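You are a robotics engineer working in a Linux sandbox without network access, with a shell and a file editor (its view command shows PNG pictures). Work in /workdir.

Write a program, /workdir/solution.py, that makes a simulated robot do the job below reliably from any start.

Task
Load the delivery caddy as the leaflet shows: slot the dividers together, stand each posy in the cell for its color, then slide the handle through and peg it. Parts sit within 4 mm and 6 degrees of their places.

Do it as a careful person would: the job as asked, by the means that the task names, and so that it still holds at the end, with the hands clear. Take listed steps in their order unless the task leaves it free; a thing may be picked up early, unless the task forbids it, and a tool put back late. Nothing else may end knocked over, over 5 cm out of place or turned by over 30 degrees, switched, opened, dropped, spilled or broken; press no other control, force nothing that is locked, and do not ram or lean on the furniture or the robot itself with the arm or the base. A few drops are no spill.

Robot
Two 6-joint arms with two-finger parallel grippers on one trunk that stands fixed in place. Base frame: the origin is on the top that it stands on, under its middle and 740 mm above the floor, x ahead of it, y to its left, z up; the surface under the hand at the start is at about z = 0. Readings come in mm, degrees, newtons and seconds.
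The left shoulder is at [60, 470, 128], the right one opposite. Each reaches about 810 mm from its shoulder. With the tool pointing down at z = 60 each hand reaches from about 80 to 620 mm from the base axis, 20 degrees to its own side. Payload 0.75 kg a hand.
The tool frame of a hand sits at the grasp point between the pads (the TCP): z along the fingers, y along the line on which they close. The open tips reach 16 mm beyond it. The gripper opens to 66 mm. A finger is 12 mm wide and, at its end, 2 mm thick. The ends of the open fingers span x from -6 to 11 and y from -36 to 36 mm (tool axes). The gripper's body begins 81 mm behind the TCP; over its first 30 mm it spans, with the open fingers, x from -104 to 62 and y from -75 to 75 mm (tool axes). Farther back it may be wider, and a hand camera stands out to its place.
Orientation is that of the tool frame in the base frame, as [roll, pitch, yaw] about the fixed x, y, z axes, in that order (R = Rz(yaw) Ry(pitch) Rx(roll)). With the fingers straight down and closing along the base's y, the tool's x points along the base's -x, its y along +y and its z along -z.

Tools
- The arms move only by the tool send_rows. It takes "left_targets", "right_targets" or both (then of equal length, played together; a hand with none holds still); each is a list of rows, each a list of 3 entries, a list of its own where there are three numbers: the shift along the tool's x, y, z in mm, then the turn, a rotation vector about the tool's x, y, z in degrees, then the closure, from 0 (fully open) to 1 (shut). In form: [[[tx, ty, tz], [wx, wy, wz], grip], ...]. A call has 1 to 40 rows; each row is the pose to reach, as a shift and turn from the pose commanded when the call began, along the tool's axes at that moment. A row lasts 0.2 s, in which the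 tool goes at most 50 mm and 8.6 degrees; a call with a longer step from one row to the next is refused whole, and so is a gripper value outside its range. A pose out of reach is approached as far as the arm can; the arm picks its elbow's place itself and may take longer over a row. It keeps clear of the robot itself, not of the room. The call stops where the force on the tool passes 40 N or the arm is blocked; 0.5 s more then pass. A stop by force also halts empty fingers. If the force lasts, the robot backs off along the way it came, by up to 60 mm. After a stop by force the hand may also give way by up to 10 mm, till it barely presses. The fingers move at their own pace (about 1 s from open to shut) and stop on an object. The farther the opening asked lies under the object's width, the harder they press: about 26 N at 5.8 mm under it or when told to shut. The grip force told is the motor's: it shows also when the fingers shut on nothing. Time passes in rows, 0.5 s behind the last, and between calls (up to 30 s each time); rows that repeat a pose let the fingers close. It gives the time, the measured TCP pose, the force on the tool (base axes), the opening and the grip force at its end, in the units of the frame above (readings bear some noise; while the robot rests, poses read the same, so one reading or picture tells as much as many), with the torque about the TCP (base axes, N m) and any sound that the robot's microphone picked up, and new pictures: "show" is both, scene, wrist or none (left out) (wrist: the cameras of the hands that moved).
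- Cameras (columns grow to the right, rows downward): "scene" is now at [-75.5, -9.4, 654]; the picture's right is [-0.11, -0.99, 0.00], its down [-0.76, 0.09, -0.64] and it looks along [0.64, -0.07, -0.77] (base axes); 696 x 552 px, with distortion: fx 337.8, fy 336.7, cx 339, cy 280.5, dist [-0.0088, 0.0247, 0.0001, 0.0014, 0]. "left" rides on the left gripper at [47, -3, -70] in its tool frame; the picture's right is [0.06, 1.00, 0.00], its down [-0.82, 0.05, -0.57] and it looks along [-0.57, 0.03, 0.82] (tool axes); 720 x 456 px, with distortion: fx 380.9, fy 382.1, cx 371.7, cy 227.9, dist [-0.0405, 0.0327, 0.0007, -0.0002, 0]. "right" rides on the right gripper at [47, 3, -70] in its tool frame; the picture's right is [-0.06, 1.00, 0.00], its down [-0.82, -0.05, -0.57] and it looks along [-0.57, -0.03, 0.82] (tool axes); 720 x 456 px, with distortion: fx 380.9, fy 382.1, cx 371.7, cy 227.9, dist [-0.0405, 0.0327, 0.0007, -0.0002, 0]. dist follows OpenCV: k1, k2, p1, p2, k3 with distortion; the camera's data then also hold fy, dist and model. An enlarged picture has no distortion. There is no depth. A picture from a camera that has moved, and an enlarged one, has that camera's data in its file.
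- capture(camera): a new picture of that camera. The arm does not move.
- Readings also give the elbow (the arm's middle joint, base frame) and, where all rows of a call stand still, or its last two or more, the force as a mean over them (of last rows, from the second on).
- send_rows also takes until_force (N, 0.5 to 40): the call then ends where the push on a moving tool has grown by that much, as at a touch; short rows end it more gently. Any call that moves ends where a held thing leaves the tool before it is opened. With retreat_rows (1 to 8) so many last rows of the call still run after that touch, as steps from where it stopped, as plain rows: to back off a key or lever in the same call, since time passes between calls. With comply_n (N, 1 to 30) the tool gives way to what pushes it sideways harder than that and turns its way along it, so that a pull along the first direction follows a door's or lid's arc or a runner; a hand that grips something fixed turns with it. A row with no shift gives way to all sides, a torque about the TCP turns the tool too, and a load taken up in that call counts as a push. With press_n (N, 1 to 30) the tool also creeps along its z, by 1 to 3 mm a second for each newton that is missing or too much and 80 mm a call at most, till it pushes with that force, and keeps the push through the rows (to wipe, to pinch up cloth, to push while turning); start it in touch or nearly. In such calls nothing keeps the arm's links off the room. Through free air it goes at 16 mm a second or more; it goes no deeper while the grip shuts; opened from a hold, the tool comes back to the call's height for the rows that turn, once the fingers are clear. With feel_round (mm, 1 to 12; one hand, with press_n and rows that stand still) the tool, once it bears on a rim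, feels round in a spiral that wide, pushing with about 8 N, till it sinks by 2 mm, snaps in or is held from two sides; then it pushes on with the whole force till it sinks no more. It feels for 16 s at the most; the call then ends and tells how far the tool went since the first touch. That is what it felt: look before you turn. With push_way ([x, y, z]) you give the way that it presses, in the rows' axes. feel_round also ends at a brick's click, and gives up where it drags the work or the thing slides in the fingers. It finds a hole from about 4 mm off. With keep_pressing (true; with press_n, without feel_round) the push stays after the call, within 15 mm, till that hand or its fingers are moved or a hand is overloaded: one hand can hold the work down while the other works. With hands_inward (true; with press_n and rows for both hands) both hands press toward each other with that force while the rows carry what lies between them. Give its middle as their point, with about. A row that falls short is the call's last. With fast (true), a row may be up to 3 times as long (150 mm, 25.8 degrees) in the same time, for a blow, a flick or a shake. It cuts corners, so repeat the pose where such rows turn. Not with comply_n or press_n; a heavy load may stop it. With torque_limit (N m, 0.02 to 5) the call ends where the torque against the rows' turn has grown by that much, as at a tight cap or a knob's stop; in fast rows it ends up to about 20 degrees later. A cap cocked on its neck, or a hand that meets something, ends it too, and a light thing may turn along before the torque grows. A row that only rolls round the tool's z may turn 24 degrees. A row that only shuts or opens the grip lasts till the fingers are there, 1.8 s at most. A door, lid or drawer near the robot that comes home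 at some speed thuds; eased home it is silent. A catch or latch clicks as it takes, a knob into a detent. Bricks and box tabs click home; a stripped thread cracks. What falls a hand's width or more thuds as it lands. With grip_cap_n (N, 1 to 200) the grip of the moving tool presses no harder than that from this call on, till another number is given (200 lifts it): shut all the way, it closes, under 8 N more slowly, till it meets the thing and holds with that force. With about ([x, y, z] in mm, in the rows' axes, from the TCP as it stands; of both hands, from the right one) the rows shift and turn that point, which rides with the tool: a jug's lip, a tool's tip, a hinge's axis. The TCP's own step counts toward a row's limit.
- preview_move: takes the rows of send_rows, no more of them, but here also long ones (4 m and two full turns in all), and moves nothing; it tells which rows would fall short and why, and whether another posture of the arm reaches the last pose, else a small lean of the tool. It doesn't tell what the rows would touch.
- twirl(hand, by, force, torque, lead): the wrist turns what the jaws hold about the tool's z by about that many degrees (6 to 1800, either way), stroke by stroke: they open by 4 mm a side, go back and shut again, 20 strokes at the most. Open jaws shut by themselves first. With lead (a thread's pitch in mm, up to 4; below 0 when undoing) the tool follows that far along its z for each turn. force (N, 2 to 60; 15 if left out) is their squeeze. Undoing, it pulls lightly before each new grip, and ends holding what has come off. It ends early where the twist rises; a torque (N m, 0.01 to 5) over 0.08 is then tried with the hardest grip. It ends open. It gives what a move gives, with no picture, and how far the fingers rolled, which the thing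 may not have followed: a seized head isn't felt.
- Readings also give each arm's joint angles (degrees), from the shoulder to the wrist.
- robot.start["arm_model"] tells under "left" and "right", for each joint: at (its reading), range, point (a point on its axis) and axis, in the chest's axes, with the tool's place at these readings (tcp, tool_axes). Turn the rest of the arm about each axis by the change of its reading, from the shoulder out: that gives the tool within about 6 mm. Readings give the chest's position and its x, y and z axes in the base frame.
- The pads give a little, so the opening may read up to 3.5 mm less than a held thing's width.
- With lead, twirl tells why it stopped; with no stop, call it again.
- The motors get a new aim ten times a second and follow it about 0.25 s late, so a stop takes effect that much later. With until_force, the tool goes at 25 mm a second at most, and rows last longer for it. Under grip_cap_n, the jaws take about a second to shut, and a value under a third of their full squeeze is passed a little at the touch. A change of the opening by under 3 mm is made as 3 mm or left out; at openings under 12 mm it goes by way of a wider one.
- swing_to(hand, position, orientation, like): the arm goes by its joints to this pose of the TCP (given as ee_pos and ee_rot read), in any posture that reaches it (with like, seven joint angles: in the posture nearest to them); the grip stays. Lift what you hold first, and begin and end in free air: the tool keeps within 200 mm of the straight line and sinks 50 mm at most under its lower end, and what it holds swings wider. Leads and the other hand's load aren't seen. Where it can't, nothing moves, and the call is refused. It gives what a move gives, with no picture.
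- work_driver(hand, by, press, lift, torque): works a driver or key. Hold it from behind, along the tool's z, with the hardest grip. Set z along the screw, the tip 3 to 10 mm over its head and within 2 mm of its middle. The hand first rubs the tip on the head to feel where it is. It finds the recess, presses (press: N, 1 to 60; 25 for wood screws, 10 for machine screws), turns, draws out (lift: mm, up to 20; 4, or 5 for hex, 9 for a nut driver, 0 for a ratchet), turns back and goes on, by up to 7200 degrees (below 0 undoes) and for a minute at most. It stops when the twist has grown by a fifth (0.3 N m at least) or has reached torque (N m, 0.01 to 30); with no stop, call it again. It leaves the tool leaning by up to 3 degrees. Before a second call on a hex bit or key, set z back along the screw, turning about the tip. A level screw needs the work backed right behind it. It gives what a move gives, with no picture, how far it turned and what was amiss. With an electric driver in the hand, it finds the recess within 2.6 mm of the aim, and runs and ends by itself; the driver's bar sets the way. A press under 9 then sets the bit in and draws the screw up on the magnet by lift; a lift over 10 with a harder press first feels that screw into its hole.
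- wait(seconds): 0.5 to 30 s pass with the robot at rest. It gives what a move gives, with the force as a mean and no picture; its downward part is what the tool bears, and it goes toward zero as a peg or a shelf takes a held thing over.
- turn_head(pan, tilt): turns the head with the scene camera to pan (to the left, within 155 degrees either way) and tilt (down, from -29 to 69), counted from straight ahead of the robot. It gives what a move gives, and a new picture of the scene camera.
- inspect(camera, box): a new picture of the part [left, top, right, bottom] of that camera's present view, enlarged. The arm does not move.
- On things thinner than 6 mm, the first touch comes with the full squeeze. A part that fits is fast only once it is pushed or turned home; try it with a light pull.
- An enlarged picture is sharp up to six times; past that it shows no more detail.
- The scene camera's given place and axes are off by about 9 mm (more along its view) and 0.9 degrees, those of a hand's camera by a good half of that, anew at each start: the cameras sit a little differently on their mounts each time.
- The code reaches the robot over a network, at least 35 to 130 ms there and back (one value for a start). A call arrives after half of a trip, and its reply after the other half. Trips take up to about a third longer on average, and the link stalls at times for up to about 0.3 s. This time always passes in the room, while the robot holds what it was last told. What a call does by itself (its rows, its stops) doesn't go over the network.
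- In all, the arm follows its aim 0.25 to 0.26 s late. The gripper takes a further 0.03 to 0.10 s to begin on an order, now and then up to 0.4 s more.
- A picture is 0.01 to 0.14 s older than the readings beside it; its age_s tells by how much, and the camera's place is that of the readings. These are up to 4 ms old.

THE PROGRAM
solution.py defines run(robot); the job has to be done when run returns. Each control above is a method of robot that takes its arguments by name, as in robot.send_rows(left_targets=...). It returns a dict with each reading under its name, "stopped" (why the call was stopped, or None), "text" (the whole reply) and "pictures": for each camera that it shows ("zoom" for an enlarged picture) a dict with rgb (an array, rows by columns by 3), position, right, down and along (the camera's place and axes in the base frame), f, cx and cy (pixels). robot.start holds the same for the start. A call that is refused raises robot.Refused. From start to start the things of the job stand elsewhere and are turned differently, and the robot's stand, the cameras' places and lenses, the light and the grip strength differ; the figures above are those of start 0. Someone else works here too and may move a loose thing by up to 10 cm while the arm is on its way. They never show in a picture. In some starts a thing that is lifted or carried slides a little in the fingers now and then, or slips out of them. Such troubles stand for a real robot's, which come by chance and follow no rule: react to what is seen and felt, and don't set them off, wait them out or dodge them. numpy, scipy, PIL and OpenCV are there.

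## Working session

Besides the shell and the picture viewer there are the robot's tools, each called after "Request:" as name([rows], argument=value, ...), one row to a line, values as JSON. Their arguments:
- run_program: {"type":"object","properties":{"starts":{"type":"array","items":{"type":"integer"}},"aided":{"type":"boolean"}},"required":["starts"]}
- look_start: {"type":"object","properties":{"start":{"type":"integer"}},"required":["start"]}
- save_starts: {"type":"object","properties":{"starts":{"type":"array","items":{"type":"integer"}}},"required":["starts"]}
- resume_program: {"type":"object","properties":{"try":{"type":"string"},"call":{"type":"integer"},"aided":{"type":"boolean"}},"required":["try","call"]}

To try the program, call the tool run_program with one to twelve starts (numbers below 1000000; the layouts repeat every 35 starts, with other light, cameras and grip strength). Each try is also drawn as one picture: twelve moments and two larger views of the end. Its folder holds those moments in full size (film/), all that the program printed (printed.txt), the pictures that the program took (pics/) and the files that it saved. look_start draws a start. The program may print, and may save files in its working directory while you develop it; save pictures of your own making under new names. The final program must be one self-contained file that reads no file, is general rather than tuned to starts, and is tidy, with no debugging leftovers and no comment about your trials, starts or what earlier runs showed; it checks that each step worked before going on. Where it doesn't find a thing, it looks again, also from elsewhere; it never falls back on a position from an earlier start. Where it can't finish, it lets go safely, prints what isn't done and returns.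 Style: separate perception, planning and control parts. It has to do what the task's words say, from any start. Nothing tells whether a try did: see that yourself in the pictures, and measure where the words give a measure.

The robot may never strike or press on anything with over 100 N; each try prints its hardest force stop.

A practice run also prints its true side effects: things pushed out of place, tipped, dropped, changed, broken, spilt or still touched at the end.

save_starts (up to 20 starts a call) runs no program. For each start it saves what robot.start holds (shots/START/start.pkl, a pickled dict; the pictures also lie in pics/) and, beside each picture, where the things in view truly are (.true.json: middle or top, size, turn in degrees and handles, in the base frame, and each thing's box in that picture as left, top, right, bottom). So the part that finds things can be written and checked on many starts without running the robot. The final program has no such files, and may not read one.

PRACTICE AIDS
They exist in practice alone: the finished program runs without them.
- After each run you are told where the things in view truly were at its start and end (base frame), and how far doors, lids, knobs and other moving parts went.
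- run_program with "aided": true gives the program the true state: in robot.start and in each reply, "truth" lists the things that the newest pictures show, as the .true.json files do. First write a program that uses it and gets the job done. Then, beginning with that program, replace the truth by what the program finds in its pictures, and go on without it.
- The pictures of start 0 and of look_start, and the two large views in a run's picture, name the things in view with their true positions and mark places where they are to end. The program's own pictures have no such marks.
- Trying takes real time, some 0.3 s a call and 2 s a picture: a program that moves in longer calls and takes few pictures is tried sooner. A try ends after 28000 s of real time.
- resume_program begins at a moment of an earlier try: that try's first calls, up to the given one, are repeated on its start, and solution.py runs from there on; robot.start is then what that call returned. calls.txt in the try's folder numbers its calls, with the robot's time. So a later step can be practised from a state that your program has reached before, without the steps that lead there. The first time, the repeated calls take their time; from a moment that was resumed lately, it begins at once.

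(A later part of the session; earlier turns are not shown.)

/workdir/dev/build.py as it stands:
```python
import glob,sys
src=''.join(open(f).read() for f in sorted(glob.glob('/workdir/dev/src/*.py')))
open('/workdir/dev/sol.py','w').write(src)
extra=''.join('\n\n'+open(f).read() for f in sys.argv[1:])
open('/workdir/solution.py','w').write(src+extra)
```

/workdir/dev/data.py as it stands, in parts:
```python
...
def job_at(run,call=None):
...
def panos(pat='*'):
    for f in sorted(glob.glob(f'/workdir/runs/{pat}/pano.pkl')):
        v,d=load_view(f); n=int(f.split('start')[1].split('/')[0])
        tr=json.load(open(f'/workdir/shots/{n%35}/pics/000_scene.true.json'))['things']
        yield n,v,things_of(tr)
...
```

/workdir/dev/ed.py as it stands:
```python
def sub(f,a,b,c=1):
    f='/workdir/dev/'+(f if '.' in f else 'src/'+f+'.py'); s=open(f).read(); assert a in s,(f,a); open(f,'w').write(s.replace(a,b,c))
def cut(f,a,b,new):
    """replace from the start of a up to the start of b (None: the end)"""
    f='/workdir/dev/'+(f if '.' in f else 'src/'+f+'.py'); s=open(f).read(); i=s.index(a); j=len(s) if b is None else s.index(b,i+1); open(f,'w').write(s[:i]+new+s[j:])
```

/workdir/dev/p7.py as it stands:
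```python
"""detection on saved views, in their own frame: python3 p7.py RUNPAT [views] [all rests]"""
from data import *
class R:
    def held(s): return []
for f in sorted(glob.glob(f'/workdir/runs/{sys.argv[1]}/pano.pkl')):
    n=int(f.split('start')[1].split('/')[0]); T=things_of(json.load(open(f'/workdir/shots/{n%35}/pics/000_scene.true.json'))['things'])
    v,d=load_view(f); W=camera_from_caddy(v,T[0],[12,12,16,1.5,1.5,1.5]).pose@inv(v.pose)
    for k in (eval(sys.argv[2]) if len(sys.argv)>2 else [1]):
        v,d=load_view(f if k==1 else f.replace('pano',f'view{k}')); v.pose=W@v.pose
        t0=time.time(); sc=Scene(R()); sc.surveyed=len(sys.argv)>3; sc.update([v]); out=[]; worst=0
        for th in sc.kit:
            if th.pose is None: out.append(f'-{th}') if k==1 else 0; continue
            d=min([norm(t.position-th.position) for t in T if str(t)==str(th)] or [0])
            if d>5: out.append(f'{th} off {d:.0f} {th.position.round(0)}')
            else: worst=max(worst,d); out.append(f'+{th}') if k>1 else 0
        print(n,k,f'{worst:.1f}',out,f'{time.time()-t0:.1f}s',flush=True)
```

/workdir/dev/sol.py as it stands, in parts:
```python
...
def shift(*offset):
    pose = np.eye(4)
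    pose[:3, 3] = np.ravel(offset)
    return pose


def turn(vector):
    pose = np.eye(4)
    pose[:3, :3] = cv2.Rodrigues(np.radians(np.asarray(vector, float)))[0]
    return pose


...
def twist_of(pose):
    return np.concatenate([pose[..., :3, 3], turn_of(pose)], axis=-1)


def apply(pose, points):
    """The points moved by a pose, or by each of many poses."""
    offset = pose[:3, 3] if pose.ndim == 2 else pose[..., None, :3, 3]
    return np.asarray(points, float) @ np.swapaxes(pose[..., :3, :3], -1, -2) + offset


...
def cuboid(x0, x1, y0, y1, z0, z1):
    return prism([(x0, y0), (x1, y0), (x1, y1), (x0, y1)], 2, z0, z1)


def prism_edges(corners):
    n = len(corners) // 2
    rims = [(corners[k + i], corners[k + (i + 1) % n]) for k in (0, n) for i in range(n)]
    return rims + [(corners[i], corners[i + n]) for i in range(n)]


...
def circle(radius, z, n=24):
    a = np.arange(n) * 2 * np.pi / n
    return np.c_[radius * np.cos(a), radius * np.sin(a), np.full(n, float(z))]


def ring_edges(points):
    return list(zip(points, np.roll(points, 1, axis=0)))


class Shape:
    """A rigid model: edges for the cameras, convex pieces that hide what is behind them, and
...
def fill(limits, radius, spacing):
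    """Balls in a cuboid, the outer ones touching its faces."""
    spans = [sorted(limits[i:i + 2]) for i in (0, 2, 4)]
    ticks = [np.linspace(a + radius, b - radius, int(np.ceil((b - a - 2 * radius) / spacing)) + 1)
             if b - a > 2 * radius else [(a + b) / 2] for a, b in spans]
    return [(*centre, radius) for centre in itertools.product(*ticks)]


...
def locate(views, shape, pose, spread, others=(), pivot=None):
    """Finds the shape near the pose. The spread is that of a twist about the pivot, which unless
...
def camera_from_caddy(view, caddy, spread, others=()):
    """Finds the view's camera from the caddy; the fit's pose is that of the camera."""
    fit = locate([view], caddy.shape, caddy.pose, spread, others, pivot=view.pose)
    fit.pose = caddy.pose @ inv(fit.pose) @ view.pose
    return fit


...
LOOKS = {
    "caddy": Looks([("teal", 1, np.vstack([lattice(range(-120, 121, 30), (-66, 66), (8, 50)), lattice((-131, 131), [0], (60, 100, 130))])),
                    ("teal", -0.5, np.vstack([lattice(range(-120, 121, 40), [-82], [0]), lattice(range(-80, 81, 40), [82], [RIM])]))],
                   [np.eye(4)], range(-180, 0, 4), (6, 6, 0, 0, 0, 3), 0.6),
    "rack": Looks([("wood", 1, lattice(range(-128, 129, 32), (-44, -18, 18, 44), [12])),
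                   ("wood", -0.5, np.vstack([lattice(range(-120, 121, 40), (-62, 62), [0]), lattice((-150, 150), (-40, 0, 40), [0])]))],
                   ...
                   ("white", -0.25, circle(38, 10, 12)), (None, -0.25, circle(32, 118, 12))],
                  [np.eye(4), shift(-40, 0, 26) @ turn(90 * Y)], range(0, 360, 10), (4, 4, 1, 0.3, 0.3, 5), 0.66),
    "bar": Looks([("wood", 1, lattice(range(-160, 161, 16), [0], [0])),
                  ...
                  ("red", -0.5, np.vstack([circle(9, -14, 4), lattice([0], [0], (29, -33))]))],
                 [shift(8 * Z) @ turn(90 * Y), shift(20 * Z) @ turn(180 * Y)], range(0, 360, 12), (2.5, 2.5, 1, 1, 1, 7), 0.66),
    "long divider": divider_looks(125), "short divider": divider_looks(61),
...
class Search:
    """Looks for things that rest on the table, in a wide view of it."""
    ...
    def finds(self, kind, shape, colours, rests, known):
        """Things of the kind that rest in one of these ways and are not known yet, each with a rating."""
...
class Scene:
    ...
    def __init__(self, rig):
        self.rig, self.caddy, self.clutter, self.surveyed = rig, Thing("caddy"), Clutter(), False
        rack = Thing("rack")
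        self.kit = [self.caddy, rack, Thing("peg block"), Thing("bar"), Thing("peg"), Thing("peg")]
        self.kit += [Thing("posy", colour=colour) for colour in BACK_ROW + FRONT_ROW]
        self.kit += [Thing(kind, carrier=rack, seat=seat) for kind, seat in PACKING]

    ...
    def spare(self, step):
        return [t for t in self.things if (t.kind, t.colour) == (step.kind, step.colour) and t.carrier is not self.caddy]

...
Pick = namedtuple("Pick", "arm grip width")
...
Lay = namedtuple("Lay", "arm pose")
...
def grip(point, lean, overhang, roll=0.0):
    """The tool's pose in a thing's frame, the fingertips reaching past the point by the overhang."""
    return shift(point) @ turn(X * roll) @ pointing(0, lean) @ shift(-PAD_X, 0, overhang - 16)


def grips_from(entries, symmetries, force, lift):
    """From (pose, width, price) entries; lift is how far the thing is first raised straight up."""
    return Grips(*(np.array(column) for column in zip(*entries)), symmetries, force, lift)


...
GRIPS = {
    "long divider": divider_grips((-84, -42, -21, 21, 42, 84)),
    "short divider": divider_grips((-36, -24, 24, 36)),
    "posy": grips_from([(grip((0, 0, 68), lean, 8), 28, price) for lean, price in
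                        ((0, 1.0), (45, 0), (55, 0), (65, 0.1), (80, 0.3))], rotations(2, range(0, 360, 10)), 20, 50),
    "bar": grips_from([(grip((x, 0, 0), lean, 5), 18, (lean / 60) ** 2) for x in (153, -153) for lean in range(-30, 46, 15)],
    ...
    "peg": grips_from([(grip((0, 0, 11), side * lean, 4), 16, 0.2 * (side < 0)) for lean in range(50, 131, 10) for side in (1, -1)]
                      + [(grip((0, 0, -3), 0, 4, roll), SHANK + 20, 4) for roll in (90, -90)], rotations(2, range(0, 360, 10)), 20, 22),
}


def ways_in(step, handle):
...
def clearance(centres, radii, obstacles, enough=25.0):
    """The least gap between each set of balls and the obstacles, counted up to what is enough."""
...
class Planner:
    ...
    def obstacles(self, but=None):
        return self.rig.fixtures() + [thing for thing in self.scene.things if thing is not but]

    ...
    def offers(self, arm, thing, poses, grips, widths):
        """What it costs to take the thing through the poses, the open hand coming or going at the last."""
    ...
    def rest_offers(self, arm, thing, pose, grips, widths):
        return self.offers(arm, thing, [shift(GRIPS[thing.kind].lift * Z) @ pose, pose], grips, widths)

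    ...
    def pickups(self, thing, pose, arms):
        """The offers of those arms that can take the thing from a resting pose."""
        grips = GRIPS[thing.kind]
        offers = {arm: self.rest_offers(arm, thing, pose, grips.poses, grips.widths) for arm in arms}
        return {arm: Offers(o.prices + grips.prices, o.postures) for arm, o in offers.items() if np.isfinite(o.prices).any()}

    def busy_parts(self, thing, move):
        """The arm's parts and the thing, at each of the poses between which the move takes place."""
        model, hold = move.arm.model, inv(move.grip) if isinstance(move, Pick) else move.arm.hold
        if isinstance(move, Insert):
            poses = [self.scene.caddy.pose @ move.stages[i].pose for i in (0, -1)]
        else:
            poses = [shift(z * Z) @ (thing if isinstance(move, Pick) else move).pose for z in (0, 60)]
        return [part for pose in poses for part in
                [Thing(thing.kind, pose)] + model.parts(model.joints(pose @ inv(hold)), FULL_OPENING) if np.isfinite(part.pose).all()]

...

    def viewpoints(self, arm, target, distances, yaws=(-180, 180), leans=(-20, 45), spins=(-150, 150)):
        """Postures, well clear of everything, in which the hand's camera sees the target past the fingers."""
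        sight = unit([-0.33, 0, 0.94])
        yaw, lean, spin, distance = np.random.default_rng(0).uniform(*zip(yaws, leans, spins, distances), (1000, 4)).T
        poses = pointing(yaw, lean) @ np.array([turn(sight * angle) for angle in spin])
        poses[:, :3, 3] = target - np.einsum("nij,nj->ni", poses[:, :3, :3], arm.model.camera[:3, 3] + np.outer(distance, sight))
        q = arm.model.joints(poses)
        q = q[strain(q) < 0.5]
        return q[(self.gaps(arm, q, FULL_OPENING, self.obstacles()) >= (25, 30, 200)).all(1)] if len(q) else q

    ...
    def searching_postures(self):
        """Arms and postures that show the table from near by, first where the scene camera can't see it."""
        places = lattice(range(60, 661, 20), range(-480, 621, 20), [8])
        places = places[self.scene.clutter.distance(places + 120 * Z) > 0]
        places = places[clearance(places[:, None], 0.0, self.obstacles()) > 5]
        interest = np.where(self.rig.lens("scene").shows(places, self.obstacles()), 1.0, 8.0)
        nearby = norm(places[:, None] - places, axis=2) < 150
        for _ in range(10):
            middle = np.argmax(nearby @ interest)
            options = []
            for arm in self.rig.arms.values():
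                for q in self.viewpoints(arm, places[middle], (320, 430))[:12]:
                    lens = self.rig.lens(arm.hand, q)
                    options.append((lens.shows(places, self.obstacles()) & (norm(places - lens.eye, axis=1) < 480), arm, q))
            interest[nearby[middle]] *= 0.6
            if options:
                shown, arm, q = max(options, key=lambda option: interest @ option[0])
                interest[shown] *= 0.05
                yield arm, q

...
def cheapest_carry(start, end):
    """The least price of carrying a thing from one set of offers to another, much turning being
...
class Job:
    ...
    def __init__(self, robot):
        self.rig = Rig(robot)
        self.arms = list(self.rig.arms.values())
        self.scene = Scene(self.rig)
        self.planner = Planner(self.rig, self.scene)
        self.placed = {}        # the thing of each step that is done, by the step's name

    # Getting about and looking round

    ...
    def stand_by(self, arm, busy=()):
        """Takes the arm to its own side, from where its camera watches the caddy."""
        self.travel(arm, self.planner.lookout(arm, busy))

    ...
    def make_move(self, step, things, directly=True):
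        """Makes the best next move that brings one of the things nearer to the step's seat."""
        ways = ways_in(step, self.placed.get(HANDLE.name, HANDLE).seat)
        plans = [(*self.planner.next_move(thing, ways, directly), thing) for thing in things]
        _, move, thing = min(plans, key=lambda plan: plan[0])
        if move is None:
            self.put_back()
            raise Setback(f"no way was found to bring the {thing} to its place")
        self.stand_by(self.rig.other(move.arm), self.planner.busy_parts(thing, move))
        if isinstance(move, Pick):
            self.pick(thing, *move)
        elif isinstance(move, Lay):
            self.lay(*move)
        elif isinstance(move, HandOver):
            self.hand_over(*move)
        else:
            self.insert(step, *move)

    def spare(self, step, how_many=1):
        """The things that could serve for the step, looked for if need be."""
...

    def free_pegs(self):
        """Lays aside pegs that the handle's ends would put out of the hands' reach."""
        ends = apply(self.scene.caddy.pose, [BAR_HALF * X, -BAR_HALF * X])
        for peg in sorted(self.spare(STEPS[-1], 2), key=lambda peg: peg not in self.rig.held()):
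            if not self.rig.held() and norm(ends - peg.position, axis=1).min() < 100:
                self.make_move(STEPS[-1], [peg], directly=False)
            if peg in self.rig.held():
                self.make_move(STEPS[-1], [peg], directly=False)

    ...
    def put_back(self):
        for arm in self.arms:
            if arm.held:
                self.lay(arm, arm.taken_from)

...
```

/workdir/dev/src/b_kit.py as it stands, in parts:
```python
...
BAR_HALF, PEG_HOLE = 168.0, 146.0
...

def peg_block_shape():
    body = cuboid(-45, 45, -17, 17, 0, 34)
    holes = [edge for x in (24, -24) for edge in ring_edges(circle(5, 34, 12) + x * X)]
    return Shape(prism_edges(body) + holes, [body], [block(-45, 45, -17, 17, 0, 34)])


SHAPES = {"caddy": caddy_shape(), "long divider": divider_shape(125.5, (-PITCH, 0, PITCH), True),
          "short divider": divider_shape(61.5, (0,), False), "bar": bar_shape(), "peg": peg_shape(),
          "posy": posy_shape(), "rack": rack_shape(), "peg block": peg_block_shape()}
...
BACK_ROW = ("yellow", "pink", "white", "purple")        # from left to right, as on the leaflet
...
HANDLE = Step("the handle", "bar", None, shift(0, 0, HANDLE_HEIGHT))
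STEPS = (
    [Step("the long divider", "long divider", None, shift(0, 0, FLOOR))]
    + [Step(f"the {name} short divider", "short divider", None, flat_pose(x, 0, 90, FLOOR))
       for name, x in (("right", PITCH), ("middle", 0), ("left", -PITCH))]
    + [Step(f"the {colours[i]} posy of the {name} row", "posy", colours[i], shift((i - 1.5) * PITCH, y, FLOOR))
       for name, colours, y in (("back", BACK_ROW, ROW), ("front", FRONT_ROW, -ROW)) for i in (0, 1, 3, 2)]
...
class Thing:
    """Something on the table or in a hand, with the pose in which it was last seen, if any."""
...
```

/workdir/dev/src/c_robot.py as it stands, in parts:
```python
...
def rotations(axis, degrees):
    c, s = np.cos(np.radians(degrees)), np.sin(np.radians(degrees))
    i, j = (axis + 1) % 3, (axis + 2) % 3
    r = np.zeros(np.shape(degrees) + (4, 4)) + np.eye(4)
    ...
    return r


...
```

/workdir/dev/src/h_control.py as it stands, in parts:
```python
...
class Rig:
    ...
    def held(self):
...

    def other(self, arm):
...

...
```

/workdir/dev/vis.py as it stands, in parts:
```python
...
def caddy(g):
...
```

```bash
cd /workdir/dev && cat > _e.py <<'E'
from ed import *
cut('b_kit','def peg_block_shape','SHAPES = ','''def peg_block_shape():
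    box = (-45, 45, -17, 17, 0, 34)
    holes = [edge for x in (24, -24) for edge in ring_edges(circle(5, 34, 12) + x * X)]
    return Shape(prism_edges(cuboid(*box)) + holes, [cuboid(*box)], [block(*box)], fill(box, 5, 25))


''')
sub('g_plan','''rotations(2, range(0, 360, 10)), 20, 22),
''','''rotations(2, range(0, 360, 10)), 20, 22),
    "peg block": grips_from([(turn(Z * yaw) @ grip((x, 0, 27), lean, 5), 34, 0) for yaw in (0, 180)
                             for x in (-30, 0, 30) for lean in range(-30, 61, 15)], rotations(2, [0]), 20, 35),
''')
sub('g_plan','''    def viewpoints(self''','''    def pick_price(self, thing):
        return min([np.inf] + [offers.prices.min() for offers in self.pickups(thing, thing.pose, self.rig.arms.values()).values()])

    def room_for(self, peg, block):
        """The moves, if any are needed, that shift the peg block a little so that the peg can be taken."""
        grips, home, balls = GRIPS[block.kind], block.pose, block.shape.balls
        options = [(self.pick_price(peg), ())]
        starts = self.pickups(block, home, self.rig.arms.values()) if options[0][0] > 2 * self.DETOUR else {}
        for (arm, start), offset, spin in itertools.product(starts.items(), circle(36, 0, 16), (-18, 0, 18)):
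            spot = shift(offset) @ home @ turn(Z * spin)
            if clearance(apply(spot, balls[:, :3]), balls[:, 3], self.obstacles(but=block)) > 4:
                price, (_, _, g) = cheapest_carry(start, self.rest_offers(arm, block, spot, grips.poses, grips.widths))
                block.pose = spot
                options.append((price + self.pick_price(peg) + self.DETOUR, (Pick(arm, grips.poses[g], grips.widths[g]), Lay(arm, spot))))
                block.pose = home
        return min(options, key=lambda option: option[0])[1]

    def viewpoints(self''')
sub('f_scene','''        rack = Thing("rack")
        self.kit = [self.caddy, rack, Thing("peg block"),''','''        rack, self.peg_block = Thing("rack"), Thing("peg block")
        self.kit = [self.caddy, rack, self.peg_block,''')
cut('i_job','''        self.stand_by(self.rig.other(move.arm)''','''        if isinstance(move, Pick)''','''        self.carry_out(step, thing, move)

    def carry_out(self, step, thing, move):
        self.stand_by(self.rig.other(move.arm), self.planner.busy_parts(thing, move))
''')
cut('i_job','    def free_pegs','        for _ in range(10):','''    def make_room(self):
        """Shifts the peg block, once at most, if it keeps the fingers from a peg."""
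        block = self.scene.peg_block
        for peg in self.scene.spare(STEPS[-1]):
            if block.pose is not None and not self.block_shifted and not self.rig.held():
                for move in self.planner.room_for(peg, block):
                    self.block_shifted = isinstance(move, Lay)
                    self.carry_out(None, block, move)

    def free_pegs(self):
        """Lays aside pegs that the handle's ends would put out of the hands' reach."""
        pegs = self.spare(STEPS[-1], 2)
        ends = apply(self.scene.caddy.pose, [BAR_HALF * X, -BAR_HALF * X])
        for peg in sorted(pegs, key=lambda peg: peg not in self.rig.held()):
            if not self.rig.held() and norm(ends - peg.position, axis=1).min() < 100:
                self.make_move(STEPS[-1], [peg], directly=False)
            if peg in self.rig.held():
                self.make_move(STEPS[-1], [peg], directly=False)

    def place(self, step):
        if self.scene.peg_block in self.rig.held():
            self.put_back()
        if step.kind in ("bar", "peg"):
            self.make_room()
        if step is HANDLE:
            self.free_pegs()
''')
E
python3 _e.py; python3 build.py dbg.py; (python3 mock.py 0 5 12 17 4 2 11 33 34 0 1 3 6 7 8 9 10 13 > m1.txt & python3 mock.py 0 14 15 16 18 19 20 21 22 23 24 25 26 27 28 29 30 31 32 > m2.txt; wait); cat m1.txt m2.txt | sed 's/<The caddy is loaded.>/OK/'
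```

```text
5 L L L L L L L L (2s)R L L L (2s)R L L_R OK 1886 28s
12 L L L L R R R R R R R R_L (2s)L L L_R OK 1895 34s
17 L L L L R R R R R R R R (4s)L L L_R OK 1704 26s
4 L L L L R R R R R R R R (3s)L L L_R OK 1665 31s
2 L L L L L L L L (2s)R R L R_L (2s)L_L L L_R OK 2173 47s
11 L L L L L R L L L R L R R L L_R OK 1927 33s
33 L L L L L R L L R R L R R L L_R OK 1896 27s
34 L L L L R R R L R R L R (4s)R L L_R OK 1826 30s
0 L L L L R R R R R R R R (3s)R L L_R OK 1794 25s
1 L L L L R R L R R R R R (2s)R L R OK 1663 19s
3 L L L L R R R R R L R R (4s)L_L_L L R OK 1942 45s
6 L L L L R R L R R R R R R_L L R OK 1752 30s
7 L L L L R L L R (2s)R R R R (3s)L L R OK 1686 18s
8 L L L L R R R R (2s)R R R R (3s)L_L L R OK 1713 30s
9 L L L L R R L R R R L R (3s)L_R L L_R OK 1957 34s
10 L L L L R R L R R R R R R L L_R OK 1795 25s
13 L L L L R R R R R L L L (3s)R L L_R OK 1737 26s
14 L L L L L R L R (2s)L R L R (4s)R L L_R OK 1885 29s
15 L L L L L R L R R L R R (3s)R L L_R OK 1884 26s
16 L L L L R R L R R R R R (2s)R L L_R OK 1801 26s
18 L L L L R R L R R R R R (3s)L_L L R OK 1868 25s
19 L L L L R R L R R R L R (3s)L L L_R OK 1845 26s
20 L L L L R R L L R R L R L L R_R OK 1795 24s
21 L L L L R R R L R R R R (5s)L L L_R OK 1794 26s
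22 L L L L R R R R R R L R (4s)L_R L L_R OK 1897 32s
23 L L L L L R L R R R L R (4s)R L R OK 1749 22s
24 L L L L R R L R R R R R (4s)L L R OK 1765 34s
25 L L L L R R R R R R R R (3s)L L R OK 1666 23s
26 L L L L R R R R R L R R (3s)L L L_R OK 1752 26s
27 L L L L R R R R R R R R (4s)L_L L R OK 1695 29s
28 L L L L R R R R (2s)R L R R (2s)R L R OK 1712 21s
29 L L L L R R R_L R R R R R (2s)R L R OK 1805 21s
30 L L L L R R L R R R R R (2s)R L L_R OK 1776 26s
31 L L L L R R R R R L L R R L L_R OK 1830 25s
32 L Lh L L R R R R R R R R (3s)L L L_R OK 1861 28s
```

```bash
cd /workdir/dev && cat > _e.py <<'E'
from ed import *
sub('i_job','''by the step's name
''','''by the step's name
        self.block_shifted = False
''')
E
python3 _e.py; python3 build.py dbg.py; cat > q2.py <<'E'
from data import *
job=job_at('016_start145',500); pl=job.planner; pegs=job.scene.spare(STEPS[-1]); blk=job.scene.kit[2]
for p in pegs:
    t0=time.time(); m=pl.room_for(p,blk); print(time.time()-t0,m and (m[0].grip.round(1),twist_of(m[1].pose)-twist_of(blk.pose)))
E
python3 q2.py; (python3 p7.py '016*' [1] a > m1.txt & python3 p7.py '01[23]*' [1] > m2.txt; wait); cat m1.txt m2.txt; python3 build.py dbg.py trace.py
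```

```text
0.07745814323425293 ()
0.6514699459075928 (array([[  0.9,  -0. ,   0.5, -37.7],
       [ -0. ,  -1. ,  -0. ,   0. ],
       [  0.5,   0. ,  -0.9,  35.3],
       [  0. ,   0. ,   0. ,   1. ]]), array([13.78, 33.26,  0.  ,  0.  ,  0.  ,  0.  ]))
142 1 2.6 [] 23.7s
145 1 3.8 [] 23.5s
147 1 3.6 [] 21.8s
149 1 4.0 [] 24.6s
151 1 3.9 [] 23.7s
152 1 3.3 ['-purple posy'] 19.2s
154 1 4.2 [] 13.9s
158 1 2.9 [] 13.3s
102 1 2.3 [] 15.5s
71 1 4.4 ['white posy off 5 [ 576. -258.   -1.]'] 15.0s
73 1 4.0 ['-peg'] 17.4s
88 1 3.6 [] 17.4s
105 1 3.8 ['purple posy off 6 [ 559. -359.   -2.]'] 14.8s
106 1 4.7 [] 15.0s
108 1 3.4 ['-peg'] 15.9s
137 1 2.3 [] 15.5s
```

```bash
cd /workdir/dev && python3 build.py dbg.py; cat > p9.py <<'E'
from data import *
for n,v,T in panos(sys.argv[1]):
    v.pose=camera_from_caddy(v,T[0],[12,12,16,1.5,1.5,1.5]).pose; se=Search(v); out=[]
    for kind in ('peg','posy'):
        tr=[]
        for t in T:
            if t.kind==kind:
                oth=[o for o in T if o is not t]; f=locate([v],t.shape,t.pose,LOOKS[kind].spread,oth); t.pose=f.pose; tr.append((round(f.merit,2),f.count,round(f.share,1)))
        old=LOOKS[kind]; LOOKS[kind]=old._replace(quality=0.3)
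        fa=sorted([(round(locate([v],t.shape,t.pose,old.spread,T).merit,2),round(r,2),str(t)) for r,t in se.finds(kind,SHAPES[kind],[None] if kind=='peg' else BACK_ROW,old.rests,T)])[-1:]; LOOKS[kind]=old
        out.append(f'{kind} true {sorted(tr)[:2]} false {fa}'.replace('np.float64','').replace('(','').replace(')',''))
    print(n,*out,flush=True)
E
(python3 p9.py '016*' > m1.txt & python3 p9.py '01[23]*' > m2.txt; wait); cat m1.txt m2.txt
```

```text
142 peg true [0.77, 142, 1.0, 0.93, 167, 1.0] false [] posy true [0.86, 132, 0.9, 0.87, 121, 0.8] false [0.63, 0.79, 'white posy']
145 peg true [0.8, 128, 0.9, 0.84, 151, 1.0] false [] posy true [0.8, 103, 1.0, 0.84, 105, 1.0] false [0.63, 0.71, 'white posy']
147 peg true [0.81, 132, 0.9, 0.88, 163, 1.0] false [] posy true [0.81, 120, 0.8, 0.82, 119, 1.0] false [0.59, 0.7, 'white posy']
149 peg true [0.78, 143, 1.0, 0.87, 127, 0.8] false [] posy true [0.81, 96, 1.0, 0.82, 122, 0.8] false [0.61, 0.65, 'white posy']
151 peg true [0.82, 148, 1.0, 0.83, 154, 1.0] false [] posy true [0.76, 110, 1.0, 0.85, 99, 1.0] false [0.59, 0.72, 'white posy']
152 peg true [0.77, 140, 1.0, 0.9, 168, 1.0] false [] posy true [0.79, 52, 0.4, 0.82, 121, 1.0] false [0.57, 0.63, 'white posy']
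154 peg true [0.72, 133, 1.0, 0.86, 157, 1.0] false [] posy true [0.78, 123, 1.0, 0.84, 103, 1.0] false [0.59, 0.72, 'white posy']
158 peg true [0.89, 157, 1.0, 0.93, 166, 1.0] false [] posy true [0.81, 118, 1.0, 0.86, 118, 0.8] false [0.61, 0.68, 'white posy']
102 peg true [0.8, 147, 1.0, 0.93, 189, 1.0] false [] posy true [0.77, 95, 0.7, 0.82, 103, 1.0] false [0.61, 0.56, 'white posy']
71 peg true [0.88, 162, 1.0, 0.91, 167, 1.0] false [] posy true [0.84, 122, 1.0, 0.87, 141, 1.0] false [0.61, 0.71, 'white posy']
73 peg true [0.62, 27, 0.2, 0.88, 90, 0.5] false [] posy true [0.83, 120, 0.8, 0.84, 129, 1.0] false [0.62, 0.68, 'white posy']
88 peg true [0.91, 163, 1.0, 0.93, 163, 1.0] false [] posy true [0.86, 119, 0.8, 0.87, 126, 1.0] false [0.63, 0.71, 'white posy']
105 peg true [0.66, 121, 1.0, 0.87, 156, 1.0] false [] posy true [0.83, 133, 1.0, 0.84, 133, 1.0] false [0.58, 0.69, 'white posy']
106 peg true [0.9, 166, 1.0, 0.94, 173, 1.0] false [] posy true [0.83, 135, 1.0, 0.87, 128, 1.0] false [0.61, 0.61, 'white posy']
108 peg true [0.51, 24, 0.2, 0.89, 90, 0.5] false [] posy true [0.83, 119, 0.8, 0.85, 106, 0.7] false [0.62, 0.73, 'white posy']
137 peg true [0.77, 141, 1.0, 0.92, 188, 1.0] false [] posy true [0.8, 106, 1.0, 0.84, 136, 1.0] false [0.57, 0.46, 'white posy']
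```

```bash
cd /workdir/dev && cat > _e.py <<'E'
from ed import *
sub('f_find','(4, 4, 1, 0.3, 0.3, 5), 0.66)','(4, 4, 1, 0.3, 0.3, 5), 0.68)')
sub('f_find','(2.5, 2.5, 1, 1, 1, 7), 0.66)','(2.5, 2.5, 1, 1, 1, 7), 0.56)')
E
python3 _e.py; python3 build.py dbg.py trace.py
```

```text
(no output)
```

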